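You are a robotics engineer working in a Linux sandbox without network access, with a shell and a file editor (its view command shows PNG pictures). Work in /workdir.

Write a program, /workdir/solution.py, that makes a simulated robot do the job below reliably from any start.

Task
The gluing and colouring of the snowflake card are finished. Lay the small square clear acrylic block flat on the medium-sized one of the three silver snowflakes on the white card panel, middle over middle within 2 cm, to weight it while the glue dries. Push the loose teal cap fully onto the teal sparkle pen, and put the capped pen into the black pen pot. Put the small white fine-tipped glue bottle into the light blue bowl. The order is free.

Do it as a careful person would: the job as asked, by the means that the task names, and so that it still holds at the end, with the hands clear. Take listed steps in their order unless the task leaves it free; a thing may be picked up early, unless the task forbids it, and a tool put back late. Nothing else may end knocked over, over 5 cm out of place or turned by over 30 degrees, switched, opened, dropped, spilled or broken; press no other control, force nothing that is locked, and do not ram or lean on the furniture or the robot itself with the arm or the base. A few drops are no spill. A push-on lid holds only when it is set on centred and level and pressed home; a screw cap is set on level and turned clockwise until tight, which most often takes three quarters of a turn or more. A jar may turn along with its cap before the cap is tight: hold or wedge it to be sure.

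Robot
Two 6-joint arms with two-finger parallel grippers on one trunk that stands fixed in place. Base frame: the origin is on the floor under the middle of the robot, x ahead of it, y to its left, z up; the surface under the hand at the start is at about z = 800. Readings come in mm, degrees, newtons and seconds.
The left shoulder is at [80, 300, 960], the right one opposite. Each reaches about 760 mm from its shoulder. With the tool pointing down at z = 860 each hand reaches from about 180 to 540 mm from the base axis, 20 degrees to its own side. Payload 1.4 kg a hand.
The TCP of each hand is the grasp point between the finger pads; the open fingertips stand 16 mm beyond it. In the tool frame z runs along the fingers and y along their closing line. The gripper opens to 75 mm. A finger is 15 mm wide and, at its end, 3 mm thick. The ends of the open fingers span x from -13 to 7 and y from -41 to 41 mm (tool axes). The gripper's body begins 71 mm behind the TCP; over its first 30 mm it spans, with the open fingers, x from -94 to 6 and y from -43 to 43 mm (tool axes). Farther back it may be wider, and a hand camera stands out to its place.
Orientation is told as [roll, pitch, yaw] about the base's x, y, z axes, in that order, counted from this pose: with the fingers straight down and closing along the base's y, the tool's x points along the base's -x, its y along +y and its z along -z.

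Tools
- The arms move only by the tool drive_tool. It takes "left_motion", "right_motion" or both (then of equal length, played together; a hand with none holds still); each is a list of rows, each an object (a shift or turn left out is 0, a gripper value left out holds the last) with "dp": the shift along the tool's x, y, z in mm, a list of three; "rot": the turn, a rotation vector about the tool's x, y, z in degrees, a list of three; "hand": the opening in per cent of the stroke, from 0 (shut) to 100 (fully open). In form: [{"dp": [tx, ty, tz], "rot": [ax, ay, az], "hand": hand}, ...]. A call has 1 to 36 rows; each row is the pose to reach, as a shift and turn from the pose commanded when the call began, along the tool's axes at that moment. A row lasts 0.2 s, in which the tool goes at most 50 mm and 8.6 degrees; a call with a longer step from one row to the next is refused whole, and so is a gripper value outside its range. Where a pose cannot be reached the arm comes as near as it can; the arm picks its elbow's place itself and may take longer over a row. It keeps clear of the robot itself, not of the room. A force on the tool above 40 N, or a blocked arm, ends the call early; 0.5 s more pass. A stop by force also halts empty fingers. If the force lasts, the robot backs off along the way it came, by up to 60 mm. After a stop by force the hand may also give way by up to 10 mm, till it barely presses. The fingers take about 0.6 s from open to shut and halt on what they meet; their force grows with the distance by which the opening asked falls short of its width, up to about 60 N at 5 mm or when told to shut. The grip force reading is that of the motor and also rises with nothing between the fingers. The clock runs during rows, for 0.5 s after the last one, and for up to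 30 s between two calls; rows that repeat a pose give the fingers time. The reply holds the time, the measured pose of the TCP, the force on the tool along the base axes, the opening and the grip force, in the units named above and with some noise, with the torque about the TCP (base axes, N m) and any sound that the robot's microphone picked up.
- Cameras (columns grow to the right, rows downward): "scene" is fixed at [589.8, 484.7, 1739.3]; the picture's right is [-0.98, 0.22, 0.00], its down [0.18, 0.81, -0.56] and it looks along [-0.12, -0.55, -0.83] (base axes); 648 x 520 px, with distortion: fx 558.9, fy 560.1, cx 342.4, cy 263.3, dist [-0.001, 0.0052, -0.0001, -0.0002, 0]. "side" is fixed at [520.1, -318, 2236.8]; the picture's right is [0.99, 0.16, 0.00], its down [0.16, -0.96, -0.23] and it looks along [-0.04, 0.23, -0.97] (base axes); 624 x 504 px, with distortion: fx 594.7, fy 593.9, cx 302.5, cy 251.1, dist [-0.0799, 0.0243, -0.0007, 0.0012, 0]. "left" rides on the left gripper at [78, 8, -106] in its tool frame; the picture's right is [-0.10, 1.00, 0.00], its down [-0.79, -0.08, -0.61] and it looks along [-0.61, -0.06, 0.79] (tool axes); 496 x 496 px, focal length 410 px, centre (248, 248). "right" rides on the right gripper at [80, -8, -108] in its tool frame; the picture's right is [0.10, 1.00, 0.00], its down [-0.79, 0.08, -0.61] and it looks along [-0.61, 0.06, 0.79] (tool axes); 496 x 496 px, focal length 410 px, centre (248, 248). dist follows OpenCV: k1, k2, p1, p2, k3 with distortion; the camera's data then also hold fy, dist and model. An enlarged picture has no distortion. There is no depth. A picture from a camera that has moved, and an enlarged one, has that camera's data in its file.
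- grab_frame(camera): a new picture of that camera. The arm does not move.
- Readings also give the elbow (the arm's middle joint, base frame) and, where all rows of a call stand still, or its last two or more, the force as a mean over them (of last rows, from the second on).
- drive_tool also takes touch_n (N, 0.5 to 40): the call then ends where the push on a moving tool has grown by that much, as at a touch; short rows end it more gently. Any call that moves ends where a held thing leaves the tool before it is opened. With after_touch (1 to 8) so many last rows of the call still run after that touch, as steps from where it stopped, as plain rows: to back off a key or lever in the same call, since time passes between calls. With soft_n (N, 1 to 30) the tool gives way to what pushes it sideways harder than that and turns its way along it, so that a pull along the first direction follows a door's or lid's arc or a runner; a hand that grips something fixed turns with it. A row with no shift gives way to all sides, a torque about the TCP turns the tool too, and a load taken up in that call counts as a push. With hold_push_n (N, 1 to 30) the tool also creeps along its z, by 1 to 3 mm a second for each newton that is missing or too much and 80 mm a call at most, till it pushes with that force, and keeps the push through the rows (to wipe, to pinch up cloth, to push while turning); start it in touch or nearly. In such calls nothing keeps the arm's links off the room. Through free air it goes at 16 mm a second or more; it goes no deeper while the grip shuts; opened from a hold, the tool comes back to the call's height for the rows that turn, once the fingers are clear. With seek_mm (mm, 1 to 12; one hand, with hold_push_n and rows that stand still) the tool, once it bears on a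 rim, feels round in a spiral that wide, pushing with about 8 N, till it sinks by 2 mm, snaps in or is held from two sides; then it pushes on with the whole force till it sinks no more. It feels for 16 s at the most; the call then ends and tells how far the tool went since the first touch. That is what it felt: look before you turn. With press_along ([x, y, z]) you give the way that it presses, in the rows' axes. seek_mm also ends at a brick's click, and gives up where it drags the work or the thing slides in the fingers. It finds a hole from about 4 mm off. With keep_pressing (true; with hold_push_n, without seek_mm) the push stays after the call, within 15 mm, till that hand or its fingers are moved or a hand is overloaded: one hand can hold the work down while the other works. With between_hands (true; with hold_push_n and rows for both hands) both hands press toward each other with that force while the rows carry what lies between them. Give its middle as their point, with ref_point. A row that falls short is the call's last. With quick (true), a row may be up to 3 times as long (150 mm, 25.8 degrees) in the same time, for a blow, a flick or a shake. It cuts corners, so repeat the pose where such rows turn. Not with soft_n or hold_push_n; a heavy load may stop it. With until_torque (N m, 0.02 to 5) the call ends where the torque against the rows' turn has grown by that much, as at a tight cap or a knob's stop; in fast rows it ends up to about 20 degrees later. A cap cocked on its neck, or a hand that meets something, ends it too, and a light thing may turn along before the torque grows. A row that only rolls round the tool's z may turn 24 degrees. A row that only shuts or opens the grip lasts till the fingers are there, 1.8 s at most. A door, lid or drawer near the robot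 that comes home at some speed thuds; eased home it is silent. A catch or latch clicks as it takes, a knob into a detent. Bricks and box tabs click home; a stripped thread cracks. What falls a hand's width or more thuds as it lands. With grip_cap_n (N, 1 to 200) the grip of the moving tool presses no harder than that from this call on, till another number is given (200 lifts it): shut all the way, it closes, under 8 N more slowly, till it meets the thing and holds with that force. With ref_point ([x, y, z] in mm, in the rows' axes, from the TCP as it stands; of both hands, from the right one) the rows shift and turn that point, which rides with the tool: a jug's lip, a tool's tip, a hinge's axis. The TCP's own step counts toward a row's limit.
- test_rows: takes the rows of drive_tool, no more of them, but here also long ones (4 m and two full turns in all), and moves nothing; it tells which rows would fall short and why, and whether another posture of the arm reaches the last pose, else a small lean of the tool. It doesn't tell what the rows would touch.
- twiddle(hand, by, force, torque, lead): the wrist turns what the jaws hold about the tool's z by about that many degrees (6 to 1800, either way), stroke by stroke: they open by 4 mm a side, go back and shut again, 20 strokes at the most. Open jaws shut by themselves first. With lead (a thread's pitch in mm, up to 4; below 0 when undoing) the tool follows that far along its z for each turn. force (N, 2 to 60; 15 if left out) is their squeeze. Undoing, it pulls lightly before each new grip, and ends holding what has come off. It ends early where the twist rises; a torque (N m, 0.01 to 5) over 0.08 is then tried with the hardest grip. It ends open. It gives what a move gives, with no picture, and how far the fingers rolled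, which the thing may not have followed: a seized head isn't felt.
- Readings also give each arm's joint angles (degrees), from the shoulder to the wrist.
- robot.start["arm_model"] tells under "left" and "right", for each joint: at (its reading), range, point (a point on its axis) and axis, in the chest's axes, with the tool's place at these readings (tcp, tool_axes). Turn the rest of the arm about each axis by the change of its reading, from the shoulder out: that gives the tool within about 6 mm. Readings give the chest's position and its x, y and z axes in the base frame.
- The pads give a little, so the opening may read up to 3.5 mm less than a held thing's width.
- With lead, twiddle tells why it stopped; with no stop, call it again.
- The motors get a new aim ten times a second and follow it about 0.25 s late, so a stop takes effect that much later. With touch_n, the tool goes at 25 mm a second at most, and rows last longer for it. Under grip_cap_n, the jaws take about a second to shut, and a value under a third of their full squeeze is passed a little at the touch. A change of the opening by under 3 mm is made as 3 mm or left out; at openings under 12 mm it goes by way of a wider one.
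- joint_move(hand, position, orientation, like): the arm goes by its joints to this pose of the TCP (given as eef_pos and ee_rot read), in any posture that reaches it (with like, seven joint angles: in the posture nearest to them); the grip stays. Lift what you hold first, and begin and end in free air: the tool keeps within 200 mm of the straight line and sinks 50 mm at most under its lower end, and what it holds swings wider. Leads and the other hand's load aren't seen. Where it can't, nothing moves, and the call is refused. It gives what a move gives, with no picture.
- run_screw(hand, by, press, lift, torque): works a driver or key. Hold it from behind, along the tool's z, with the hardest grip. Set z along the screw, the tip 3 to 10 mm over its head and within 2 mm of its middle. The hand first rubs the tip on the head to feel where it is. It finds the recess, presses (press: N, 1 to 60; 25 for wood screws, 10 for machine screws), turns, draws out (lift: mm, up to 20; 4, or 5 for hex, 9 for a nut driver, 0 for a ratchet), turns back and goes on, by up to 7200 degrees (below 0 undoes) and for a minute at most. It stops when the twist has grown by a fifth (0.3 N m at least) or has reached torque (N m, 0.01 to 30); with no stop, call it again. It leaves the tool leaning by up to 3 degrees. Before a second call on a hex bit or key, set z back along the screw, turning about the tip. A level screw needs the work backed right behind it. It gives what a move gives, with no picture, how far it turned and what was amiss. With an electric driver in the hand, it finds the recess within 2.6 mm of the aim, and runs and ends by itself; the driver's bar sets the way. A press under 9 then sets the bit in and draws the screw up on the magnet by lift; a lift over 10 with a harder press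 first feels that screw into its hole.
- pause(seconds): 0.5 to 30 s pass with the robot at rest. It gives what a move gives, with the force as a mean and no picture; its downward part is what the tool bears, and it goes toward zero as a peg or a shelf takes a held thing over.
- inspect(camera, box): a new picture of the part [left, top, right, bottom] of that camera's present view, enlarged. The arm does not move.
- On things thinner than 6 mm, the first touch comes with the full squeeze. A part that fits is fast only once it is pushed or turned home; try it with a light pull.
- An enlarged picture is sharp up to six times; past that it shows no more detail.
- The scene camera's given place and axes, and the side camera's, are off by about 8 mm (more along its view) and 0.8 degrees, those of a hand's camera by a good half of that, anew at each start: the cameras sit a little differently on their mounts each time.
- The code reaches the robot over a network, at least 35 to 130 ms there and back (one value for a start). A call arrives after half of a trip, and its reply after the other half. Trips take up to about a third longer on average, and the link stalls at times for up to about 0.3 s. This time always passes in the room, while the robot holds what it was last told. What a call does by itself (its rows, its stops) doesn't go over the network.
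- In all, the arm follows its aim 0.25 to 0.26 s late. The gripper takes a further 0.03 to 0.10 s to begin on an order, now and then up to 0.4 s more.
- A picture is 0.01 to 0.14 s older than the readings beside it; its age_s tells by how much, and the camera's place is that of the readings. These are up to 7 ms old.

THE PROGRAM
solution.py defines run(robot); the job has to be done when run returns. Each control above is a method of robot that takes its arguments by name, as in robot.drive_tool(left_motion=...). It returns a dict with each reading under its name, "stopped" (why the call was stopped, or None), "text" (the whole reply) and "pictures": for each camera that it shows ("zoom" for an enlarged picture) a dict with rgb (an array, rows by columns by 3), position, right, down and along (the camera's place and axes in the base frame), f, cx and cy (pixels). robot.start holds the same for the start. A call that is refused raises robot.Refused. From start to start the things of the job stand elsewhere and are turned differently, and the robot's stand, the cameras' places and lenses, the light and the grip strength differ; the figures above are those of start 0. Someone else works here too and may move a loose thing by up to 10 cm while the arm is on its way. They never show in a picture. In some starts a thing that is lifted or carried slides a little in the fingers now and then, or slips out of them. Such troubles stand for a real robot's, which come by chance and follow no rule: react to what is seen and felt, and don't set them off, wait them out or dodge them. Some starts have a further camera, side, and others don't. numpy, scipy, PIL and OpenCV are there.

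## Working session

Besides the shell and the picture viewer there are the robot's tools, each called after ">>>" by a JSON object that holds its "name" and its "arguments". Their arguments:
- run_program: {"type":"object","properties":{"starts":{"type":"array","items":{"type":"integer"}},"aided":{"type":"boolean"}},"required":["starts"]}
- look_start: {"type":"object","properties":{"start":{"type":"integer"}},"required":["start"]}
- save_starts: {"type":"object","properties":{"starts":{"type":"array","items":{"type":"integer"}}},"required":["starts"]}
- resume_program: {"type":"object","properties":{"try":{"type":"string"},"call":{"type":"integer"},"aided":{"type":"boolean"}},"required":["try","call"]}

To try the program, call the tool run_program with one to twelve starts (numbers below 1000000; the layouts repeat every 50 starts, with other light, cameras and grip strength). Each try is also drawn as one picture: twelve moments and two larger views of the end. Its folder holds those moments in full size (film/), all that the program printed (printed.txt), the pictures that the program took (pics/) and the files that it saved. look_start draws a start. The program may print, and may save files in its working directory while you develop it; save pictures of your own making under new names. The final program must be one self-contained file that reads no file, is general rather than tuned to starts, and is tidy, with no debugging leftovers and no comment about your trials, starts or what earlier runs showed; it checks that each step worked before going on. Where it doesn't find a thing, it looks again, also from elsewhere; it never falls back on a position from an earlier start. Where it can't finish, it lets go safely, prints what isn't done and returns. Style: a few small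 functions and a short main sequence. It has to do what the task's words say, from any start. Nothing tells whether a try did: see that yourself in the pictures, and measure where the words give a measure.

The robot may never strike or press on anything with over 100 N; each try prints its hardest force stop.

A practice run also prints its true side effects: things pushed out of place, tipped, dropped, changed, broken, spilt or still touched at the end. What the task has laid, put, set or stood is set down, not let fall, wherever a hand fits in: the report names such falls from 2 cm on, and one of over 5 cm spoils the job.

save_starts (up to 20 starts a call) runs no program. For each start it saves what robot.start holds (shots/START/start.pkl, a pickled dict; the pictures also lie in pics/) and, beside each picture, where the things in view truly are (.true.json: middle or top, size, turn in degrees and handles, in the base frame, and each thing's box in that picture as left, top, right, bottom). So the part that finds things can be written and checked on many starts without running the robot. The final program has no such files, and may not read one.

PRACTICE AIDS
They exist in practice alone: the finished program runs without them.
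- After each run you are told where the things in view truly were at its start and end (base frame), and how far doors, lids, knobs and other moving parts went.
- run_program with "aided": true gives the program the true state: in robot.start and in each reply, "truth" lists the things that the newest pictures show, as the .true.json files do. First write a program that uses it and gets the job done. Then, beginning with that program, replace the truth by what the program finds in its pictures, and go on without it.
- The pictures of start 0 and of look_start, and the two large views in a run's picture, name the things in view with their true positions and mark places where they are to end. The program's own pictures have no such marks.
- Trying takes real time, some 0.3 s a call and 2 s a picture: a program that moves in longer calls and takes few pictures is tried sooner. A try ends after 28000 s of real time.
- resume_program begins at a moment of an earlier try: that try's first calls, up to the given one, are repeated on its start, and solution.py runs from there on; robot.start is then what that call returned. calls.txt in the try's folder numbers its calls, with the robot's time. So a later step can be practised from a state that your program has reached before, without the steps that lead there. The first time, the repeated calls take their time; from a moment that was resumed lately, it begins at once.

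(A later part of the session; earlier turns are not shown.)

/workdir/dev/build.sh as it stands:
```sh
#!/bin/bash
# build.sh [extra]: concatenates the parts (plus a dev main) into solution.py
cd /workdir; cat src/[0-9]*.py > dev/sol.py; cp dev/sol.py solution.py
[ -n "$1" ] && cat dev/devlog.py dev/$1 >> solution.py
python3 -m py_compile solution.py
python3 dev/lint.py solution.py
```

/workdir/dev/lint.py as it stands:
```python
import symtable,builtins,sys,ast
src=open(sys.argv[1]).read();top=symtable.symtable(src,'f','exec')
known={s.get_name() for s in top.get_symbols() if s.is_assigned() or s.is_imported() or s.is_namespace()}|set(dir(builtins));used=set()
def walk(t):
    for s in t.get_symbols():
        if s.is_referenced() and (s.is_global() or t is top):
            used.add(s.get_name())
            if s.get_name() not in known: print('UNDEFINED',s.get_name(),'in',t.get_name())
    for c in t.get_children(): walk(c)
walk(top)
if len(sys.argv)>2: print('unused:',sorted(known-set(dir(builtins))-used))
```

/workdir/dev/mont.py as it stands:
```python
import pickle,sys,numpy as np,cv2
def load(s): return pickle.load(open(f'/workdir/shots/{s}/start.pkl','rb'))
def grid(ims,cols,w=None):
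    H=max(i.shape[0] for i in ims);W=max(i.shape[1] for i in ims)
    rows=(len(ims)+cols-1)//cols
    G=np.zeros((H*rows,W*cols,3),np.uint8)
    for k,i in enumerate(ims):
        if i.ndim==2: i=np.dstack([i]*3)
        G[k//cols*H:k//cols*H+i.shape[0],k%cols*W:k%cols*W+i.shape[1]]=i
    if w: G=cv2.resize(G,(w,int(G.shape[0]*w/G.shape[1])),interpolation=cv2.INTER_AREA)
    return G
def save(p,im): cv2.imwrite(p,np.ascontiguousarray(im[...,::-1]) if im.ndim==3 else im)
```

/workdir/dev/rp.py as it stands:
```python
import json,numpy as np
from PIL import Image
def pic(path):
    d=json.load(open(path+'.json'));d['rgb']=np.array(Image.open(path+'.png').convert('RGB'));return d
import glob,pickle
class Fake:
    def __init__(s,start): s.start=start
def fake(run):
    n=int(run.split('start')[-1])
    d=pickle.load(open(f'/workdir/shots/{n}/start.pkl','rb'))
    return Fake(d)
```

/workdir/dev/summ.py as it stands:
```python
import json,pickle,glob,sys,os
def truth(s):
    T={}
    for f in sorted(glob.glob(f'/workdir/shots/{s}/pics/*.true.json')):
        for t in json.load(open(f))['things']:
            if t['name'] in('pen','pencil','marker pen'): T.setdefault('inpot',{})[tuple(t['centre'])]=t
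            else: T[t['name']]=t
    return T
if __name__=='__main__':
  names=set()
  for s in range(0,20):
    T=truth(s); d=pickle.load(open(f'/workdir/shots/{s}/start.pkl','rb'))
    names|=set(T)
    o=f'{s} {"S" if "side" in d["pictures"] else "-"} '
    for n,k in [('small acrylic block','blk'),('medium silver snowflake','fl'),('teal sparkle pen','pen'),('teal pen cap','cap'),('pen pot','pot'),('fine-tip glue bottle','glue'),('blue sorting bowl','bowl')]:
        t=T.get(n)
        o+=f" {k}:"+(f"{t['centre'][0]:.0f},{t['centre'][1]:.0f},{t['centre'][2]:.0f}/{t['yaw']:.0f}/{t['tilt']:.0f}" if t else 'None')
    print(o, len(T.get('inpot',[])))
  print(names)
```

```bash
cd /workdir && cat src/70_pen.py src/80_main.py; cat dev/m_g.py; cat dev/digest.py
```

```text
# ---------------------------------------------------------------- the pen and its cap

def pen_hold(along, angle):
    """The pen's pose in a hand that grips it at this point of its length, turned by this angle between the pads."""
    axes = turn(Y * angle)
    return PADS - along * axes[:, 0], axes


BY_BUTT, BY_CAP = pen_hold(-32, -82), pen_hold(66, 119)
ACROSS_FINGERS = {"left": pen_hold(20, 180), "right": pen_hold(-20, 0)}
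CAP_ON_PEN = (PEN_SHOULDER + CAP_HALF) * X, turn(Y * 180)
NIB_LENGTH = PEN_TIP - PEN_SHOULDER
PEN_GAPE, RUN_UP = 36, 68


def backed(pose, away):
    return nudge(pose, np.r_[away, 0, 0, 0])


def hold_options(arm, held, pen, away):
    """The hand's poses, rolled round the pen, that hold it at this pose and can go back by away."""
    for roll in range(0, 360, 15):
        pose = compose(nudge(pen, np.r_[0, 0, 0, X * roll]), inverse(held))
        q, room = solve_joints(arm.side, pose)
        if room > 8 and solve_joints(arm.side, backed(pose, away))[1] > 8:
            across = unit(np.cross(pen[1][:, 0], compose(pose, arm.mount)[0] - pen[0]))
            strain = max(abs(q[4] - 90) - (60 if arm.name == "left" else 35), 0)
            yield min(room, 20) / 2 - strain / 3 + 2 * np.cross(across, pen[1][:, 0])[2], pose, across


def meeting(bench, holds, aways, openings):
    """Poses in which both hands have the pen, each by its hold, and their cameras see it from two sides."""
    posts, pairs = bench.posts(), []
    for x, y, z, heading in product((0, 40), (-80, -40, 0, 40), (980, 1030, 1080), (50, 60, 70, 85)):
        pen = np.array([max(bench.mat[0] - 312, 400) + x, y, z]), turn(Z * heading)
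        options = [list(hold_options(arm, held, pen, away)) for arm, held, away in zip(bench.arms, holds, aways)]
        pairs += [(a[0] + b[0] - 20 * (a[2] @ b[2]) ** 2 - z / 50, a[1], b[1]) for a, b in product(*options)]
    for _, *poses in sorted(pairs, key=lambda pair: -pair[0]):
        hands = [placed(pose, hand_points(opening)) for pose, opening in zip(poses, openings)]
        stops = [(arm, backed(pose, away * t)) for arm, pose, away in zip(bench.arms, poses, aways) for t in (0, 1)]
        if cdist(*hands).min() > 12 and all(arm.clearance(pose, posts) > 25 and arm.room(pose) > 6 for arm, pose in stops):
            return poses
    raise Trouble("the hands find no room to meet")


def pick_up_pen(bench):
    ways = [*product([0], range(70, 111, 10), (10, 25)), *product([180], (42, 50, 60, 70, 80, 90), (-20, -30))]
    grasps = [Grasp(bench.left, heading, pitch, along, -abs(pitch - 80) / 5) for heading, pitch, along in ways]
    pick_up(bench, bench.find(bench.pen), grasps)


def see_hold(arm, views, shape):
    """Correct how a hand holds the pen or its cap from views of it."""
    pose, scores = triangulate(views, shape, arm.holding())
    held = compose(inverse(arm.pose()), pose)
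    if max(scores) < 0.1 or np.linalg.norm(placed(inverse(held), PADS)[1:]) > 15:
        raise Trouble(f"the {shape.name} is not seen in the {arm.name} hand")
    arm.held.pose = held


def pass_pen(bench, giver, hold):
    """The other hand takes the pen, by this hold. The right hand is always the one nearer to the butt."""
    taker, order = giver.partner, slice(None, None, giver.side)
    poses = meeting(bench, (giver.held.pose, hold)[order], (-60 * Z, -80 * Z)[order], (PEN_WIDTH, PEN_GAPE)[order])
    giving, taking = poses[order]
    giver.travel(giving, bench.posts())
    taker.grip(PEN_GAPE)
    taker.travel(backed(taking, -80 * Z), bench.posts())
    see_hold(giver, (look(giver), look(taker)), giver.held.shape)
    taking = in_line(compose(taking, hold), giver.holding(), hold)
    taker.slide(taking, (0.4, 0.8, 1), speed=50)
    taker.settle(taking)
    take_hold(taker, Sighting(giver.held.shape, giver.holding()), 200 if hold is BY_BUTT else CAP.squeeze)
    let_go(giver, -60 * giving[1][:, 2], extra=25)
    bench.park()


def in_line(present, wanted, held):
    """The hand's pose that takes a round thing, so held, from its present pose onto the wanted one's axis."""
    return compose((wanted[0], turn_onto(present[1][:, 0], wanted[1][:, 0]) @ present[1]), inverse(held))


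def pick_up_cap(bench):
    """A standing cap has its mouth down. Of a lying one, the hand's camera sees the nearer end."""
    left, cap = bench.left, bench.find(CAP)
    if cap.shape is STANDING_CAP:
        ways = product(range(-90, 91, 10), (50, 56, 61, 70))
        pick_up(bench, cap, [Grasp(left, heading, pitch, 0, -abs(pitch - 61) / 2, 24) for heading, pitch in ways])
        left.held = Sighting(CAP, nudge(left.held.pose, np.r_[0, 0, 0, Y * 90]))
    else:
        pick_up(bench, cap, [Grasp(left, heading, pitch, 0, -pitch / 5) for heading, pitch in product((0, 180), (80, 85, 90))])
        holds = left.held.pose, nudge(left.held.pose, np.r_[0, 0, 0, Y * 180])
        far, near = sorted(holds, key=lambda held: held[1][0, 0])
        score, = triangulate([look(left)], MOUTH, compose(left.pose(), near))[1]
        left.held.pose = near if score > MOUTH.enough else far


def cap_offset(bench):
    """The way from the cap's seat on the pen to its mouth."""
    return placed(bench.left.holding(), CAP_HALF * X) - placed(bench.right.holding(), PEN_SHOULDER * X)


def see_pen_and_cap(bench):
    """A cap that lies across the fingers shows little but its mouth, and that only until the nib is there."""
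    left, right = bench.arms
    views = look(right), look(left)
    if abs(left.held.pose[1][2, 0]) > 0.5:
        see_hold(left, views, CAP)
    elif np.linalg.norm(cap_offset(bench)) > NIB_LENGTH + 6:
        see_hold(left, views, MOUTH)
    see_hold(right, views, PEN_POINT)


def face_pen_and_cap(bench):
    left, right = bench.arms
    holds = compose(left.held.pose, inverse(CAP_ON_PEN)), right.held.pose
    aways = 10 * holds[0][1][:, 0], -RUN_UP * holds[1][1][:, 0]
    poses = meeting(bench, holds, aways, (PEN_WIDTH, PEN_WIDTH))
    left.travel(poses[0], bench.posts())
    right.travel(backed(poses[1], aways[1]), bench.posts())


def thread_pen_into_cap(bench):
    """Steer the nib into the cap by eye. The hand keeps creeping on, as its joints lag anew at each reversal."""
    left, right = bench.arms
    for _ in range(70):
        if np.linalg.norm(cap_offset(bench)) < NIB_LENGTH + 20:
            see_pen_and_cap(bench)
        offset, axis = cap_offset(bench), right.holding()[1][:, 0]
        gap = offset @ axis
        aside = offset - gap * axis
        miss = np.linalg.norm(aside)
        if gap < NIB_LENGTH + 3 and miss > (3.2 if gap > NIB_LENGTH - 4 else 7):
            right.shift((gap - RUN_UP) * axis)
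            seat = compose(left.holding(), inverse(CAP_ON_PEN))
            right.step(in_line(right.holding(), backed(seat, -RUN_UP * X), right.held.pose))
        elif gap < 4:
            return
        else:
            right.shift(0.7 * aside + min(gap - 1, np.interp(miss, (1.5, 4), (4.5, 2))) * axis)
    raise Trouble("the nib does not go into the cap")


def press_together(bench, forces):
    """Aim each joint past its place by just what it yields, so that the hands push without shifting."""
    axis, motions = bench.right.holding()[1][:, 0], {}
    for arm in bench.arms:
        q = solve_joints(arm.side, arm.read_pose())[0]
        give = yielding(arm.side, arm.read_pose(), -arm.side * axis)
        aims = [forward(arm.side, q + give * force) for force in forces]
        motions[arm.name + "_motion"] = [as_row(difference(aims[0], aim)) for aim in aims[1:]]
    bench.left.readings.update(bench.left.robot.drive_tool(**motions))
    return "snap" in bench.left.readings["text"]


def push_cap_home(bench):
    """Press harder and harder until the cap is heard to snap on, then ease off."""
    for force in range(5, 36, 5):
        snapped = press_together(bench, np.linspace(force - 5, force, 4))
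        if snapped or bench.left.readings["stopped"]:
            break
    press_together(bench, np.linspace(force, 0, 10))
    if not snapped:
        raise Trouble("the cap does not snap on")


def hangs_from_fingers(arm):
    return bool(arm.held) and arm.held.shape is CAPPED_PEN and arm.held.pose[1][:, 0] @ BY_CAP[1][:, 0] > 0.93


def cap_pen(bench):
    """Cap the pen between the hands. The left hand keeps it if its hold suits the pot, else the right."""
    left, right = bench.arms
    face_pen_and_cap(bench)
    axis = right.holding()[1][:, 0]
    try:
        thread_pen_into_cap(bench)
        push_cap_home(bench)
    except Trouble:
        right.shift(-RUN_UP * axis)
        raise
    with suppress(Trouble):
        see_pen_and_cap(bench)
    bench.pen = right.held.shape = CAPPED_PEN
    left.held = Sighting(CAPPED_PEN, compose(inverse(left.pose()), right.holding()))
    done = right if hangs_from_fingers(left) else left
    let_go(done, -70 * done.pose()[1][:, 2], extra=25)
    done.park(bench.posts())


def way_into_pot(arm, floor, free, heading):
    """Poses that lower the pen, each leaning it back only as far as the arm's reach needs, and what the way costs."""
    hinge, way, cost = level(bearing(floor - [60, 300 * arm.side, 0]) - 90), [], 0
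    for height in np.linspace(200, 8, 13):
        butt = floor + height * Z + np.interp(height, (30, 130), (4, 9)) * free
        for lean in range(0, 31, 2):
            axes = turn(hinge * lean) @ turn(Z * heading) @ turn(Y * -90)
            pose = arm.carrying((butt - PEN_BUTT * axes[:, 0], axes))
            if arm.room(pose) > 6:
                break
        else:
            return np.inf, None
        way.append(pose)
        cost += lean / 8
    return cost + 12 * abs(pose[1][:, 1] @ free) + abs(solve_joints(arm.side, pose)[0][4] - 90) / 6, way


def teal_over(pot, camera):
    """The area of teal that a camera sees over the pot's rim."""
    view = look(camera, placed(pot.pose, post((-20, 70), (70, 70))))
    middle = pot.pose[0] + 25 * Z
    return vivid(view.sample(patch(middle, 55, 1.0, view.pose[1][:, 0], view.pose[1][:, 1]))[0]).sum()


def pen_is_in_pot(bench):
    if bench.bare_pot is None or holder(bench, CAPPED_PEN):
        return False
    pot = bench.find(POT)
    return any(teal_over(pot, camera) > bare + 60 for camera, bare in zip(bench.cameras, bench.bare_pot))


def see_hanging_pen(bench):
    """Correct how the left hand holds the capped pen, from its own view and that of a camera in the room."""
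    left = bench.left
    for camera in bench.cameras:
        views = look(left), look(camera, placed(left.holding(), CAPPED_PEN.points() * [1.2, 4, 4]))
        pose, scores = triangulate(views, CAPPED_PEN, left.holding())
        if scores[-1] > 0.2:
            left.held.pose = compose(inverse(left.pose()), pose)
            return


def put_pen_in_pot(bench):
    """Lower the pen butt first into the free middle of the pot, past the thick marker that stands near it."""
    left, pot = bench.left, bench.find(POT)
    floor = at_height(pot.pose[0], MAT)
    view = look(bench.cameras[0], placed(pot.pose, post((-20, 50), (60, 50))))
    marker = match(view, MARKER, on_table(MARKER, floor), 22, 1.0, [0])[0]
    free = level(bearing(floor - marker.pose[0])) * (marker.score > MARKER.enough)
    heading = min(range(0, 360, 10), key=lambda heading: way_into_pot(left, floor, free, heading)[0])
    way = way_into_pot(left, floor, free, heading)[1]
    if not way:
        raise Trouble("the pen pot is out of reach")
    bare = [teal_over(pot, camera) for camera in bench.cameras]
    left.travel(way[0], bench.posts())
    bench.bare_pot = bare
    see_hanging_pen(bench)
    bench.check_in_place(pot)
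    way, passed = way_into_pot(left, floor, free, heading)[1] or way, []
    try:
        for pose in way:
            passed.append(pose)
            left.step(pose, speed=40)
        bench.check_in_place(pot)
    except Trouble:
        for pose in passed[::-1]:
            left.step(pose)
        raise
    let_go(left, 70 * Z, extra=6)
    if not pen_is_in_pot(bench):
        raise Trouble("the pen is not seen in the pot")


def cap_and_pot_pen(bench):
    left, right = bench.arms
    if pen_is_in_pot(bench):
        return
    if not hangs_from_fingers(left) and not right.held:
        if not holder(bench, bench.pen):
            empty_hands(bench)
            pick_up_pen(bench)
        pass_pen(bench, left, BY_BUTT)
    if bench.pen is PEN:
        if not left.held:
            pick_up_cap(bench)
        cap_pen(bench)
    if right.held:
        pass_pen(bench, right, BY_CAP)
    put_pen_in_pot(bench)


# ---------------------------------------------------------------- the whole job

def recover(bench):
    """After a mishap: note what has slipped out, free empty fingers and go back to the waiting places."""
    bench.left.readings.update(bench.left.robot.pause(seconds=1))
    for arm in bench.arms:
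        with suppress(Trouble):
            arm.check_hold()
    for arm in bench.arms:
        if not arm.held:
            arm.grip(arm.opening() + 16)
        if arm.pose()[0][2] < TABLE + 60:
            arm.slide(shifted(arm.pose(), 50 * Z))
    bench.park()


def persist(bench, step):
    """Try a step until it is done or the same trouble has come four times. A repeat makes it start afresh."""
    mishaps, troubles = (Trouble, bench.left.robot.Refused, ValueError, cv2.error), []
    while True:
        try:
            step(bench)
            return True
        except mishaps as trouble:
            print(f"Setback: {trouble}.")
            troubles.append(str(trouble))
        repeats = troubles.count(troubles[-1])
        give_up = repeats == 4 or len(troubles) == 12
        for remedy in (recover, empty_hands, recover) if give_up or repeats == 2 else (recover,):
            with suppress(*mishaps):
                remedy(bench)
        if give_up:
            return False


def run(robot):
    bench = Bench(robot)
    jobs = {"the glue bottle is not in the bowl": put_glue_in_bowl,
            "the pen is not capped and in the pot": cap_and_pot_pen,
            "the block is not on the snowflake": lay_block_on_flake}
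    ready = persist(bench, get_ready)
    undone = [lack for lack, job in jobs.items() if not (ready and persist(bench, job))]
    print(f"Not done: {'; '.join(undone)}." if undone else "Done.")
NAMES={'pen':'teal sparkle pen','capped pen':'teal sparkle pen','cap':'teal pen cap','pen pot':'pen pot','glue bottle':'fine-tip glue bottle','block':'small acrylic block','bowl':'blue sorting bowl'}
WATCH={};CARRIED=set();OFF={}
KEEP=[];LAST=[];BENCH=[]
def keep(tag,views,*more):
    def slim(v):
        p=dict(v.picture);p['rgb']=cv2.imencode('.png',p['rgb'])[1];return (p,v.pose,v.grey)
    with open('keep.pkl','ab') as f: pickle.dump((tag,[slim(v) for v in (views if isinstance(views,(list,tuple)) else [views])],dict(TRUTH),*more),f)
def watch(bench,r,tag):
    held={NAMES[a.held.shape.name]:a for a in bench.arms if a.held}
    if any(a.held and a.held.shape is CAPPED_PEN for a in bench.arms): held['teal pen cap']=None
    for t in r.get('truth') or []:
        n=t['name'];c=np.array(t['centre'],float)
        if n in held:
            a=held[n];WATCH.pop(n,None)
            if a:
                d=a.pose()[1].T@(c-a.holding()[0])
                if np.linalg.norm(d-OFF.get((n,a.name),0))>8: LOG(f"   ~held {n} {a.name} off in tool by",d,tag,bench.left.readings['time']);OFF[n,a.name]=d
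        elif n not in ('pen','pencil','glue nozzle') and bench.left.readings['time']>=0:
            if n in WATCH and np.linalg.norm(WATCH[n][0]-c)>3.5 and n not in CARRIED: LOG(f"   ~MOVED {n}",WATCH[n][0],'->',c,f"yaw {t['yaw']} tilt {t['tilt']} between {WATCH[n][1]:.0f}s and {bench.left.readings['time']:.0f}s")
            CARRIED.discard(n);WATCH[n]=c,bench.left.readings['time']
class Spy:
    def __init__(s,r): s._r=r;s.bench=None
    def __getattr__(s,n):
        f=getattr(s._r,n)
        if n not in ('grab_frame','inspect'): return f
        def g(**k):
            r=f(**k);note_truth(r)
            if s.bench: watch(s.bench,r,k['camera'])
            return r
        return g
def after(n,hook):
    G=globals();f=G[n]
    def g(*a,**k):
        r=f(*a,**k);hook(r,*a,**k);return r
    G[n]=g
def spy_on(robot,bench=None):
    G=globals();spy=Spy(robot);note_truth(robot.start)
    if bench:
        for x in bench.arms+bench.cameras: x.robot=spy
    bench=spy.bench=bench or Bench(spy);trace(bench);watch(bench,robot.start,'start');BENCH.append(bench)
    now=lambda: f"{bench.left.readings['time']:.0f}s"
    G['print']=lambda *a: LOG(now(),'PRINT',*a)
    for n in ('get_ready','put_glue_in_bowl','pass_pen','cap_pen','put_pen_in_pot','lay_block_on_flake','set_down'):
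        after(n,lambda r,*a,n=n: LOG('==',n,now(),*[solve_joints(x.side,x.read_pose())[0].round() for x in bench.arms]))
    def ready(r,b):
        report(bench,robot);LOG('  fixed',*[(c.name,c.error) for c in bench.cameras])
        pickle.dump(dict(errors=[a.errors for a in bench.arms],grey=[a.grey for a in bench.arms],cams=[(c.error,c.grey) for c in bench.cameras],flake=bench.flake,seen={k:(s.shape is STANDING_CAP,s.pose) for k,s in bench.seen.items()}),open('state.pkl','wb'))
    after('get_ready',ready)
    cf=G['confirm']
    def confirm(arm,before):
        try: r=cf(arm,before)
        except Trouble:
            keep('confirm!',LAST[-1],before.shape.name,before.pose)
            raise
        keep('confirm',LAST[-1],before.shape.name,before.pose)
        LOG('  confirm',r.shape.name,round(r.score,2),r.pose[0]-before.pose[0]);return r
    G['confirm']=confirm
    lg=G['let_go']
    def let_go(arm,*a,**k):
        CARRIED.add(NAMES[arm.held.shape.name])
        if arm.held.shape is CAPPED_PEN: CARRIED.add('teal pen cap')
        lg(arm,*a,**k)
    G['let_go']=let_go
    def looked(v,*a): LAST[:]=LAST[-2:]+[v]
    after('look',looked)
    def tri(r,views,shape,pose):
        d=difference(pose,r[0]);d[3]=0
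        if shape is MOUTH: LOG('  mouth',np.round(r[1],2).tolist(),d[:3])
        if len(views)==1: keep('mouth',views,pose,bench.left.pose())
        if max(r[1])<0.25 or shape is CAPPED_PEN: keep('tri',views,shape.name,pose)
        if max(r[1])<0.25 or abs(d).max()>6 or shape is CAPPED_PEN: LOG(f'   hold {shape.name}',np.round(r[1],2).tolist(),d)
    after('triangulate',tri)
    sh=Arm.shift
    def shift(s,v,**k):
        if bench.left.held and bench.right.held:
            o,ax=cap_offset(bench),s.holding()[1][:,0];_CAP.append(f'{o@ax:.0f}/{np.linalg.norm(o-(o@ax)*ax):.1f}')
        sh(s,v,**k)
    Arm.shift=shift
    def pressed(r,b,forces):
        if _CAP: LOG('  creep',len(_CAP),*_CAP[-60:],'ang',np.degrees(b.right.holding()[1].T@b.left.holding()[1][:,0])[1:]);_CAP.clear()
        if r: LOG('  push',forces[-1],[k for k in b.left.readings if not k.startswith(('left','right'))])
    after('press_together',pressed)
    def gl(r,b,c):
        sc=match(LAST[-1],BOTTLE,(at_height(b.pose[0], TABLE + 25), np.eye(3)),20,1.5,BOTTLE.turns)[0].score;LOG('CHECK glue',c.name,r,round(sc,2),'bowl',round(b.score,2))
    after('glue_is_in',gl)
    after('put_glue_in_bowl',lambda r,b: [glue_is_in(b.find(BOWL),c) for c in b.cameras])
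    after('get_ready',lambda r,b: [glue_is_in(b.seen['bowl'],c) for c in b.cameras])
    after('teal_over',lambda r,p,c: LOG('  teal',c.name,round(r)))
    after('check_block',lambda r,b,laid: LOG('CHECK block',round(b.seen['block'].score,2),'seen',b.seen['block'].pose[0]-b.flake,'true',np.subtract(TRUTH['small acrylic block']['centre'],TRUTH['medium silver snowflake']['centre']) if TRUTH else ''))
    after('find_flake',lambda r,v,near,half: half==135 and LOG('  flake',r[0]-near,round(r[1],3)))
    st=Arm.step;steps=[0]
    def step(s,goal,speed=60):
        st(s,goal,speed)
        if s.held and s.held.shape is CAPPED_PEN and speed==40 and TRUTH and 'pen pot' in bench.seen and np.linalg.norm((s.holding()[0]-bench.seen['pen pot'].pose[0])[:2])<70:
            steps[0]+=1
            if steps[0] in (5,13): POTLOG(bench,steps[0])
    Arm.step=step
    return bench
_run,_Bench=run,Bench
def run(robot):
    try:
        bench=spy_on(robot);globals()['Bench']=lambda r: bench
        if 'tweak' in globals(): tweak(bench)
        _run(robot)
    except Exception: LOG('CRASH',traceback.format_exc()[-900:])
import sys,glob,re
pat=sys.argv[2] if len(sys.argv)>2 else 'MOVED|PRINT|FAILED|TEXT|~held|not confirmed|CHECK block|   hold|push |pot 0'
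for f in sorted(glob.glob(f'/workdir/runs/{sys.argv[1]}/log.txt'),key=lambda f:(f.split('/')[-2][:3],int(f.split('start')[-1].split('/')[0]))):
    print('#',f.split('/')[-2])
    for l in open(f):
        if re.search(pat,l) and not re.search(r'TEXT \w+ stops so far: \d+$',l.strip()): print('  ',re.sub(r' +',' ',l.strip())[:230])
```

```bash
cd /workdir && dev/build.sh m_g.py; cp -r src /tmp/src_036; awk 'length>120' dev/sol.py | wc -l; awk '{ if (length>m) m=length } END {print m}' dev/sol.py
```

```text
UNDEFINED tweak in run
9
131
```

>>> {"name": "run_program", "arguments": {"starts": [11,38,22,23,24,25], "aided": true}}

```text
start 11: the program ran to its end; ended at 501 s after 351 calls; force stops 0; side effects: none; picture: runs/036_start11/film.png
truly, at the start (base frame, mm): small acrylic block middle [492.0, 82.0, 805.0], turned -117.0 degrees; medium silver snowflake middle [727.0, 103.0, 804.0], turned -88.0 degrees; teal sparkle pen middle [495.0, 199.0, 806.0], turned -90.0 degrees; pen pot middle [424.0, 323.0, 849.0], turned -99.0 degrees; fine-tip glue bottle middle [575.0, -20.0, 812.0], turned -90.0 degrees; blue sorting bowl middle [455.0, -242.0, 821.0], turned 102.0 degrees; pencil middle [449.0, 303.0, 889.0], turned 142.0 degrees; pen middle [451.0, 332.0, 875.0], turned -163.0 degrees; pen middle [419.0, 295.0, 875.0], turned 83.0 degrees; marker pen middle [429.0, 339.0, 871.0], turned 7.0 degrees; pen middle [398.0, 312.0, 875.0], turned 21.0 degrees; pencil middle [399.0, 343.0, 889.0], turned -37.0 degrees; teal pen cap middle [560.0, 230.0, 820.0], turned -90.0 degrees; large acrylic block middle [655.0, 375.0, 806.0], turned -82.0 degrees; white background card middle [670.0, 500.0, 800.0], turned -94.0 degrees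; silver sparkle pen middle [664.0, -268.0, 806.0], turned 95.0 degrees
truly, at the end (base frame, mm): small acrylic block middle [718.0, 108.0, 809.0], turned -104.0 degrees; medium silver snowflake middle [727.0, 103.0, 804.0], turned -88.0 degrees; teal sparkle pen middle [424.0, 317.0, 873.0], turned -125.0 degrees; pen pot middle [424.0, 323.0, 849.0], turned -99.0 degrees; fine-tip glue bottle middle [455.0, -242.0, 827.0], turned -40.0 degrees; blue sorting bowl middle [455.0, -242.0, 821.0], turned 102.0 degrees; teal pen cap middle [424.0, 317.0, 929.0], turned -125.0 degrees; pencil middle [399.0, 343.0, 889.0], turned -37.0 degrees; pen middle [398.0, 312.0, 875.0], turned 21.0 degrees; pen middle [419.0, 295.0, 875.0], turned 83.0 degrees; pencil middle [449.0, 303.0, 889.0], turned 142.0 degrees; marker pen middle [429.0, 339.0, 871.0], turned 7.0 degrees; pen middle [451.0, 332.0, 875.0], turned -163.0 degrees; glue nozzle middle [479.0, -212.0, 839.0], turned -40.0 degrees

start 38: the program ran to its end; ended at 490 s after 348 calls; force stops 0; side effects: none; picture: runs/036_start38/film.png
truly, at the start (base frame, mm): small acrylic block middle [475.0, 40.0, 805.0], turned -114.0 degrees; medium silver snowflake middle [727.0, 103.0, 804.0], turned -88.0 degrees; teal sparkle pen middle [495.0, 199.0, 806.0], turned -90.0 degrees; pen pot middle [513.0, 330.0, 849.0], turned -7.0 degrees; fine-tip glue bottle middle [575.0, -20.0, 812.0], turned -90.0 degrees; blue sorting bowl middle [494.0, -270.0, 821.0], turned -168.0 degrees; pencil middle [494.0, 304.0, 889.0], turned 55.0 degrees; marker pen middle [497.0, 334.0, 871.0], turned 100.0 degrees; pen middle [503.0, 356.0, 875.0], turned -71.0 degrees; pen middle [525.0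, 304.0, 875.0], turned 113.0 degrees; pencil middle [532.0, 356.0, 889.0], turned -126.0 degrees; pen middle [541.0, 326.0, 875.0], turned 175.0 degrees; teal pen cap middle [560.0, 230.0, 820.0], turned -90.0 degrees; silver sparkle pen middle [664.0, -268.0, 806.0], turned 95.0 degrees; silver pen cap middle [669.0, -324.0, 806.0], turned 95.0 degrees; medium snowflake die middle [645.0, -425.0, 800.0], turned -90.0 degrees
truly, at the end (base frame, mm): small acrylic block middle [731.0, 102.0, 809.0], turned -106.0 degrees; medium silver snowflake middle [727.0, 102.0, 804.0], turned -88.0 degrees; teal sparkle pen middle [520.0, 329.0, 873.0], turned 1.0 degrees; pen pot middle [513.0, 330.0, 849.0], turned -7.0 degrees; fine-tip glue bottle middle [497.0, -271.0, 828.0], turned -90.0 degrees; blue sorting bowl middle [494.0, -270.0, 821.0], turned -168.0 degrees; teal pen cap middle [520.0, 329.0, 929.0], turned -142.0 degrees; pencil middle [494.0, 304.0, 889.0], turned 55.0 degrees; pen middle [503.0, 356.0, 875.0], turned -71.0 degrees; marker pen middle [497.0, 334.0, 871.0], turned 100.0 degrees; pencil middle [532.0, 356.0, 889.0], turned -126.0 degrees; pen middle [525.0, 304.0, 875.0], turned 113.0 degrees; pen middle [541.0, 326.0, 875.0], turned 175.0 degrees; glue nozzle middle [535.0, -271.0, 840.0], turned -90.0 degrees

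start 22: the program ran to its end; ended at 401 s after 274 calls; force stops 0; side effects: none; picture: runs/036_start22/film.png
truly, at the start (base frame, mm): small acrylic block middle [399.0, 65.0, 805.0], turned -174.0 degrees; medium silver snowflake middle [627.0, 103.0, 804.0], turned -88.0 degrees; teal sparkle pen middle [395.0, 199.0, 806.0], turned -90.0 degrees; pen pot middle [435.0, 481.0, 849.0], turned 177.0 degrees; fine-tip glue bottle middle [475.0, -20.0, 812.0], turned -90.0 degrees; blue sorting bowl middle [367.0, -212.0, 821.0], turned -24.0 degrees; teal pen cap middle [460.0, 230.0, 820.0], turned -90.0 degrees; pencil middle [418.0, 454.0, 889.0], turned 58.0 degrees; pen middle [447.0, 455.0, 875.0], turned 113.0 degrees; pen middle [407.0, 484.0, 875.0], turned -1.0 degrees; marker pen middle [451.0, 478.0, 871.0], turned -77.0 degrees; silver sparkle pen middle [564.0, -268.0, 806.0], turned 95.0 degrees; silver pen cap middle [569.0, -324.0, 806.0], turned 95.0 degrees; large acrylic block middle [555.0, 375.0, 806.0], turned -82.0 degrees; pen middle [421.0, 506.0, 875.0], turned -63.0 degrees; medium snowflake die middle [545.0, -425.0, 800.0], turned -90.0 degrees
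truly, at the end (base frame, mm): small acrylic block middle [626.0, 102.0, 809.0], turned 161.0 degrees; medium silver snowflake middle [627.0, 103.0, 804.0], turned -88.0 degrees; teal sparkle pen middle [432.0, 485.0, 873.0], turned -23.0 degrees; pen pot middle [435.0, 481.0, 849.0], turned 177.0 degrees; fine-tip glue bottle middle [366.0, -213.0, 827.0], turned -26.0 degrees; blue sorting bowl middle [367.0, -212.0, 821.0], turned -24.0 degrees; teal pen cap middle [432.0, 485.0, 929.0], turned -36.0 degrees; pencil middle [418.0, 454.0, 889.0], turned 58.0 degrees; pen middle [407.0, 484.0, 875.0], turned -1.0 degrees; pen middle [447.0, 455.0, 875.0], turned 113.0 degrees; pen middle [421.0, 506.0, 875.0], turned -63.0 degrees; marker pen middle [451.0, 478.0, 871.0], turned -77.0 degrees; pencil middle [452.0, 508.0, 889.0], turned -121.0 degrees; glue nozzle middle [381.0, -177.0, 839.0], turned -26.0 degrees; large acrylic block middle [555.0, 375.0, 806.0], turned -82.0 degrees; medium snowflake die middle [545.0, -425.0, 800.0], turned -90.0 degrees

start 23: the program ran to its end; ended at 472 s after 350 calls; force stops 0; side effects: block small doesn't lie flat; picture: runs/036_start23/film.png
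truly, at the start (base frame, mm): small acrylic block middle [496.0, 95.0, 805.0], turned 100.0 degrees; medium silver snowflake middle [677.0, 53.0, 804.0], turned -88.0 degrees; teal sparkle pen middle [445.0, 149.0, 806.0], turned -90.0 degrees; pen pot middle [477.0, 382.0, 849.0], turned 26.0 degrees; fine-tip glue bottle middle [525.0, -70.0, 812.0], turned -90.0 degrees; blue sorting bowl middle [377.0, -157.0, 821.0], turned -167.0 degrees; marker pen middle [461.0, 377.0, 871.0], turned 132.0 degrees; pencil middle [475.0, 350.0, 889.0], turned 88.0 degrees; pen middle [454.0, 399.0, 875.0], turned -38.0 degrees; pen middle [501.0, 367.0, 875.0], turned 146.0 degrees; pencil middle [479.0, 414.0, 889.0], turned -93.0 degrees; pen middle [503.0, 393.0, 875.0], turned -152.0 degrees; silver sparkle pen middle [614.0, -318.0, 806.0], turned 95.0 degrees; silver pen cap middle [619.0, -374.0, 806.0], turned 95.0 degrees; teal pen cap middle [510.0, 180.0, 820.0], turned -90.0 degrees; gold sparkle pen middle [651.0, -322.0, 806.0], turned 98.0 degrees
truly, at the end (base frame, mm): small acrylic block middle [565.0, 65.0, 808.0], turned 87.0 degrees; medium silver snowflake middle [677.0, 53.0, 804.0], turned -88.0 degrees; teal sparkle pen middle [483.0, 385.0, 873.0], turned 0.0 degrees; pen pot middle [477.0, 382.0, 849.0], turned 26.0 degrees; fine-tip glue bottle middle [377.0, -155.0, 828.0], turned -14.0 degrees; blue sorting bowl middle [377.0, -157.0, 821.0], turned -167.0 degrees; teal pen cap middle [483.0, 385.0, 929.0], turned -25.0 degrees; pencil middle [475.0, 350.0, 889.0], turned 88.0 degrees; pen middle [454.0, 399.0, 875.0], turned -38.0 degrees; marker pen middle [461.0, 377.0, 871.0], turned 132.0 degrees; pencil middle [479.0, 414.0,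 889.0], turned -93.0 degrees; pen middle [501.0, 367.0, 875.0], turned 146.0 degrees; pen middle [503.0, 393.0, 875.0], turned -152.0 degrees; glue nozzle middle [385.0, -118.0, 840.0], turned -14.0 degrees; large acrylic block middle [605.0, 325.0, 806.0], turned -82.0 degrees; silver sparkle pen middle [614.0, -318.0, 806.0], turned 95.0 degrees

start 24: the program ran to its end; ended at 395 s after 276 calls; force stops 0; side effects: none; picture: runs/036_start24/film.png
truly, at the start (base frame, mm): small acrylic block middle [506.0, -18.0, 805.0], turned -15.0 degrees; medium silver snowflake middle [727.0, 3.0, 804.0], turned -88.0 degrees; teal sparkle pen middle [495.0, 99.0, 806.0], turned -90.0 degrees; pen pot middle [434.0, 319.0, 849.0], turned 38.0 degrees; fine-tip glue bottle middle [575.0, -120.0, 812.0], turned -90.0 degrees; blue sorting bowl middle [435.0, -293.0, 821.0], turned -178.0 degrees; pen middle [408.0, 330.0, 875.0], turned -26.0 degrees; marker pen middle [420.0, 310.0, 871.0], turned 145.0 degrees; pencil middle [429.0, 351.0, 889.0], turned -81.0 degrees; pencil middle [439.0, 288.0, 889.0], turned 100.0 degrees; pen middle [457.0, 336.0, 875.0], turned -140.0 degrees; pen middle [461.0, 310.0, 875.0], turned 158.0 degrees; silver sparkle pen middle [664.0, -368.0, 806.0], turned 95.0 degrees; glue nozzle middle [615.0, -120.0, 812.0], turned -90.0 degrees; silver pen cap middle [669.0, -424.0, 806.0], turned 95.0 degrees; teal pen cap middle [560.0, 130.0, 820.0], turned -90.0 degrees
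truly, at the end (base frame, mm): small acrylic block middle [718.0, 5.0, 809.0], turned -24.0 degrees; medium silver snowflake middle [727.0, 2.0, 804.0], turned -88.0 degrees; teal sparkle pen middle [443.0, 319.0, 873.0], turned 18.0 degrees; pen pot middle [434.0, 319.0, 849.0], turned 38.0 degrees; fine-tip glue bottle middle [438.0, -293.0, 828.0], turned -63.0 degrees; blue sorting bowl middle [435.0, -293.0, 821.0], turned -178.0 degrees; teal pen cap middle [443.0, 319.0, 929.0], turned -62.0 degrees; pencil middle [429.0, 351.0, 889.0], turned -81.0 degrees; pen middle [408.0, 330.0, 875.0], turned -26.0 degrees; pencil middle [439.0, 288.0, 889.0], turned 100.0 degrees; marker pen middle [420.0, 310.0, 871.0], turned 145.0 degrees; pen middle [457.0, 336.0, 875.0], turned -140.0 degrees; pen middle [461.0, 310.0, 875.0], turned 158.0 degrees; glue nozzle middle [471.0, -274.0, 840.0], turned -63.0 degrees

start 25: the program ran to its end; ended at 424 s after 279 calls; force stops 0; side effects: none; picture: runs/036_start25/film.png
truly, at the start (base frame, mm): small acrylic block middle [558.0, -5.0, 805.0], turned 165.0 degrees; medium silver snowflake middle [727.0, 53.0, 804.0], turned -88.0 degrees; teal sparkle pen middle [495.0, 149.0, 806.0], turned -90.0 degrees; pen pot middle [545.0, 379.0, 849.0], turned 73.0 degrees; fine-tip glue bottle middle [575.0, -70.0, 812.0], turned -90.0 degrees; blue sorting bowl middle [483.0, -210.0, 821.0], turned 47.0 degrees; pen middle [517.0, 373.0, 875.0], turned 9.0 degrees; marker pen middle [538.0, 364.0, 871.0], turned 180.0 degrees; pencil middle [523.0, 402.0, 889.0], turned -46.0 degrees; pencil middle [567.0, 356.0, 889.0], turned 135.0 degrees; pen middle [554.0, 406.0, 875.0], turned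 -105.0 degrees; pen middle [573.0, 387.0, 875.0], turned -167.0 degrees; teal pen cap middle [560.0, 180.0, 820.0], turned -90.0 degrees; large acrylic block middle [655.0, 325.0, 806.0], turned -82.0 degrees; silver sparkle pen middle [664.0, -318.0, 806.0], turned 95.0 degrees; silver pen cap middle [669.0, -374.0, 806.0], turned 95.0 degrees
truly, at the end (base frame, mm): small acrylic block middle [720.0, 56.0, 809.0], turned 160.0 degrees; medium silver snowflake middle [727.0, 52.0, 804.0], turned -88.0 degrees; teal sparkle pen middle [551.0, 382.0, 873.0], turned 29.0 degrees; pen pot middle [545.0, 379.0, 849.0], turned 73.0 degrees; fine-tip glue bottle middle [486.0, -211.0, 828.0], turned -90.0 degrees; blue sorting bowl middle [483.0, -210.0, 821.0], turned 47.0 degrees; teal pen cap middle [551.0, 382.0, 929.0], turned -11.0 degrees; pencil middle [523.0, 402.0, 889.0], turned -46.0 degrees; pen middle [517.0, 373.0, 875.0], turned 9.0 degrees; marker pen middle [538.0, 364.0, 871.0], turned 180.0 degrees; pencil middle [567.0, 356.0, 889.0], turned 135.0 degrees; pen middle [554.0, 406.0, 875.0], turned -105.0 degrees; pen middle [573.0, 387.0, 875.0], turned -167.0 degrees; glue nozzle middle [524.0, -211.0, 840.0], turned -90.0 degrees
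```

```bash
cd /workdir && python3 dev/digest.py '036_*' 'MOVED|PRINT|CRASH|TEXT|== set|~held|CHECK block' | grep -v "joint 4 at its end"; tail -40 runs/036_start23/log.txt | cut -c1-220
```

```text
# 036_start11
   == set_down 274s [-11. -26. 106. 66. 82. -12.] [-16. -32. 108. 62. 79. -11.]
   274s PRINT Setback: the pen had to be moved first.
   ~held teal sparkle pen right off in tool by [ 5.4 -0.1 -6. ] right 385.5
   ~held teal sparkle pen left off in tool by [ 4.6 -5. -4.2] scene 452.2
   CHECK block 0.3 seen [-8.2 5.2 5. ] true [-9. 5. 5.]
   500s PRINT Done.
# 036_start22
   CHECK block 0.51 seen [-0.5 -0.5 5. ] true [-1. -1. 5.]
   401s PRINT Done.
# 036_start23
   TEXT left stopped in row 6 (left hand): the held thing left the tool; the commanded pose is now the measured one
   382s PRINT Setback: left hand: stopped in row 6 (left hand): the held thing left the tool; the commanded pose is now the measured one.
   400s PRINT Setback: the block is no longer where it was seen.
   420s PRINT Setback: the block is no longer where it was seen.
   442s PRINT Setback: the block is no longer where it was seen.
   461s PRINT Setback: the block is no longer where it was seen.
   472s PRINT Not done: the block is not on the snowflake.
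# 036_start24
   CHECK block 0.53 seen [-8.4 2.2 5. ] true [-9. 3. 5.]
   395s PRINT Done.
# 036_start25
   CHECK block 0.43 seen [-3. 2.2 5. ] true [-7. 4. 5.]
   424s PRINT Done.
# 036_start38
   == set_down 258s [-16. -31. 108. 62. 77. -13.] [-15. -32. 109. 62. 80. -12.]
   258s PRINT Setback: the pen had to be moved first.
   CHECK block 0.37 seen [ 4.1 -1.1 5. ] true [4. 0. 5.]
   490s PRINT Done.
  grip left 12.5 35.2 [505.5 184.4 839. ] [-0.3, 0.0, 1.4]
269s lift cap@[510.  181.4 820. ]/0:0.57 left h-50 p61 a0 -> left cpu0.2
  creep 18 70/3.4 69/1.3 65/2.4 63/4.1 60/1.7 56/1.7 52/2.3 48/2.2 44/0.3 40/1.0 36/0.6 32/1.0 27/0.9 23/0.5 18/1.0 13/1.1 9/1.5 5/0.3 ang [ 1.2 -0.4]
  push 10.0 ['stopped', 'text', 'time', 'chest position', 'chest axes', 'truth', 'pictures', 'arm_model', 'heard']
== cap_pen 323s [ 3. 32. 81. 68. 22. 51.] [-19. -35. 109.  61.  78. -10.]
330s inspect scene pen pot@[477. 383. 898.]/0:0.68 -> pen pot@[477.  383.5 898. ]/0:0.69 cpu0.1
  teal scene 2
  teal side 1
   hold pen [0.45, 0.29] [-1.1 -3.1 -0.8  0.  -0.3  0.2]
  pot 5 est butt [  6.5   1.9 128. ] true butt [  7.8   5.  129.9] mid [  9.   5. 198.]
  pot 13 est butt [ 5.3  0.7 13.2] true butt [ 6.2  3.  13.6] mid [ 5.  3. 83.]
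358s inspect scene pen pot@[477.  383.5 898. ]/0:0.69 -> pen pot@[477. 383. 898.]/0:0.70 cpu0.1
  teal scene 361
== put_pen_in_pot 358s [-16. -32. 107.  61.  78. -15.] [-19. -35. 108.  61.  78. -10.]
  flake [0. 0. 0.] 0.125
358s inspect scene block@[496.6  96.2 805. ]/10:0.63 -> block@[496.6  96.2 805. ]/10:0.63 cpu0.1
358s best_grasp block@[496.6  96.2 805. ]/10:0.63 -> left h0 p46 a0 cpu0.4
  confirm block 0.57 [-0. -0.  0.]
  grip left 46.8 31.0 [489.6  96.1 817.1] [-0.6, 0.0, 0.9]
378s lift block@[496.6  96.2 805. ]/10:0.63 left h0 p46 a0 -> left cpu0.3
  flake [0. 0. 0.] 0.129
  TEXT left stopped in row 6 (left hand): the held thing left the tool; the commanded pose is now the measured one
382s PRINT Setback: left hand: stopped in row 6 (left hand): the held thing left the tool; the commanded pose is now the measured one.
  flake [0. 0. 0.] 0.125
391s inspect scene block@[564.6  65.5 805. ]/85:0.72 -> block@[564.6  65.  805. ]/85:0.67 cpu0.1
391s best_grasp block@[564.6  65.  805. ]/85:0.67 -> left h270 p46 a0 cpu0.4
400s PRINT Setback: the block is no longer where it was seen.
  flake [0. 0. 0.] 0.125
410s inspect scene block@[564.6  65.5 805. ]/85:0.72 -> block@[564.6  65.  805. ]/85:0.67 cpu0.1
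410s best_grasp block@[564.6  65.  805. ]/85:0.67 -> left h270 p46 a0 cpu0.4
420s PRINT Setback: the block is no longer where it was seen.
  flake [0. 0. 0.] 0.125
432s inspect scene block@[564.6  65.5 805. ]/85:0.72 -> block@[564.6  65.  805. ]/85:0.67 cpu0.1
432s best_grasp block@[564.6  65.  805. ]/85:0.67 -> left h270 p46 a0 cpu0.4
442s PRINT Setback: the block is no longer where it was seen.
  flake [0. 0. 0.] 0.125
450s inspect scene block@[564.6  65.5 805. ]/85:0.73 -> block@[564.6  65.  805. ]/85:0.67 cpu0.1
450s best_grasp block@[564.6  65.  805. ]/85:0.67 -> left h270 p46 a0 cpu0.4
461s PRINT Setback: the block is no longer where it was seen.
472s PRINT Not done: the block is not on the snowflake.
```

View /workdir/runs/036_start23/film.png

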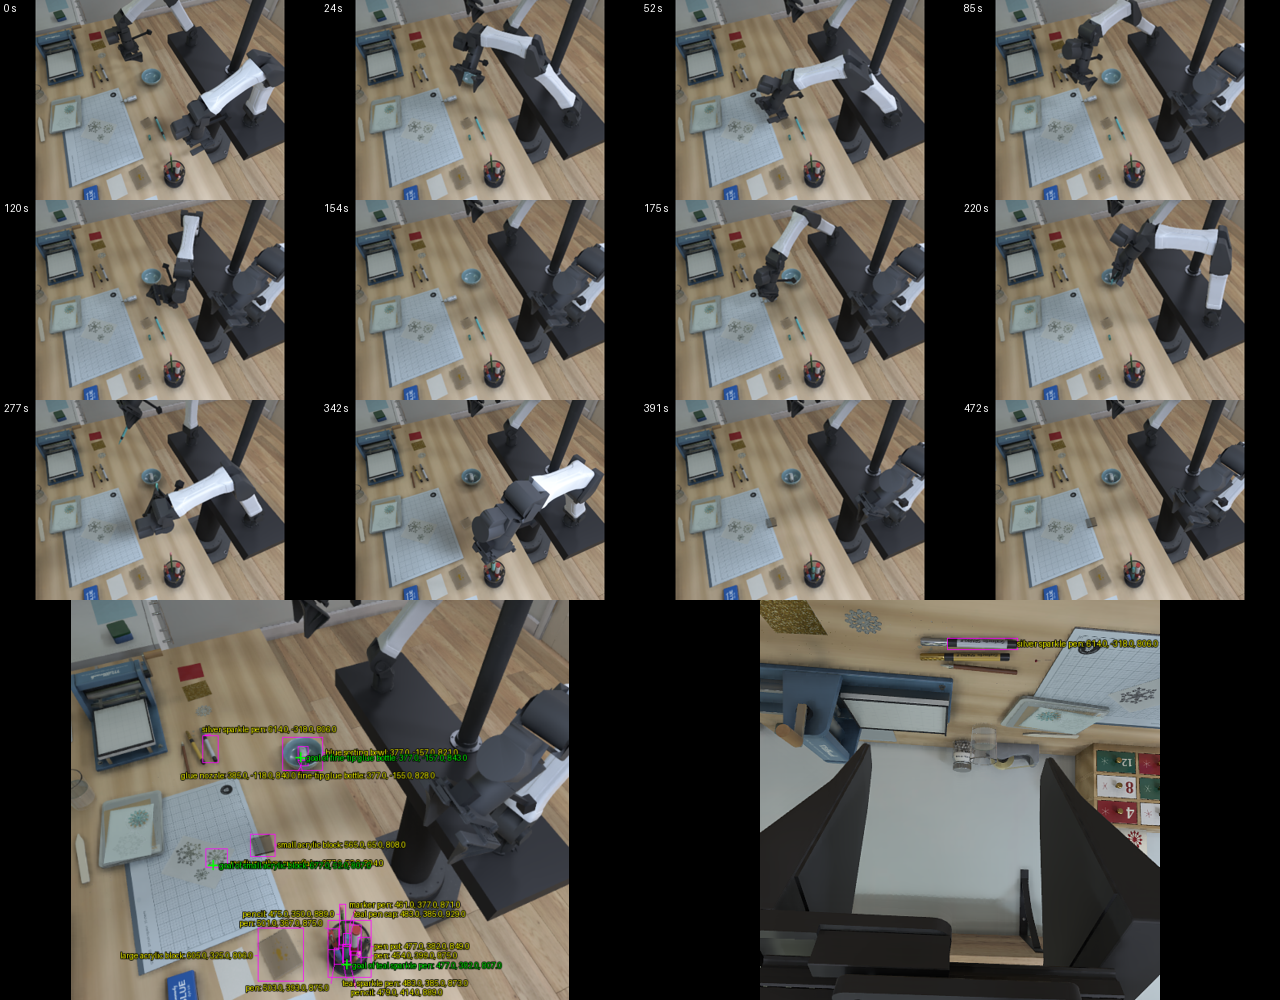

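```bash
cd /workdir && cat dev/kept.py; cat dev/k31.py; ls runs/036_start23
```

```text
import sys,glob,pickle;sys.path.insert(0,'/workdir/dev')
from sol import *
from mont import grid,save
np.set_printoptions(precision=1,suppress=True,linewidth=200)
def kept(pattern,*tags):
    for d in sorted(glob.glob(f'/workdir/runs/{pattern}/keep.pkl')):
        f=open(d,'rb')
        while True:
            try: tag,views,T,*more=pickle.load(f)
            except EOFError: break
            if tag in tags:
                vs=[View({**p,'rgb':cv2.imdecode(p['rgb'],1)},pose,g) for p,pose,g in views]
                yield (d.split('/')[-2],tag,vs,T,*more)
def draw(v,shape,pose,col=(255,0,0)):
    im=v.picture['rgb'].copy()
    for pts,_ in shape.parts:
        px=v.project(placed(pose,pts));cv2.polylines(im,[cv2.convexHull(np.int32(px*8))],True,col,1,cv2.LINE_AA,3)
    return im
import json
from rp import pic,fake
from summ import truth
def runviews(run):
    """all pictures of a run as (name, View)"""
    st=pickle.load(open(f'/workdir/runs/{run}/state.pkl','rb'));b=Bench(fake(run))
    for a,e,g in zip(b.arms,st['errors'],st['grey']): a.errors,a.grey=e,g
    for c,(e,g) in zip(b.cameras,st['cams']): c.error,c.grey=e,g
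    b.flake=st['flake'];b.mat=b.flake+MAT_MIDDLE;out=[]
    for f in sorted(glob.glob(f'/workdir/runs/{run}/pics/*.png'),key=lambda f:int(f.split('/')[-1].split('_')[0])):
        n=f.split('/')[-1][:-4];out.append(n)
    def get(n):
        p=pic(f'/workdir/runs/{run}/pics/{n}');k=n.split('_')[1]
        if k=='zoom':
            c=[c for c in b.cameras if np.linalg.norm(np.subtract(p['position'],b.left.robot.start['pictures'][c.name]['position']))<1]
            cam=c[0] if c else b.left if p['position'][1]>0 else b.right
        else: cam={c.name:c for c in b.cameras+b.arms}[k]
        return cam.view(p)
    return b,out,get
from kept import *
import sys
run=sys.argv[1];b,names,get=runviews(run)
print([n for n in names if 'zoom' not in n][-70:])
ns=sys.argv[2:]
if ns: save('/workdir/v/a.png',grid([get(n).picture['rgb'] for n in ns],4,1600))
calls.txt
film
film.png
keep.pkl
log.txt
pics
printed.txt
solution.py
state.pkl
```

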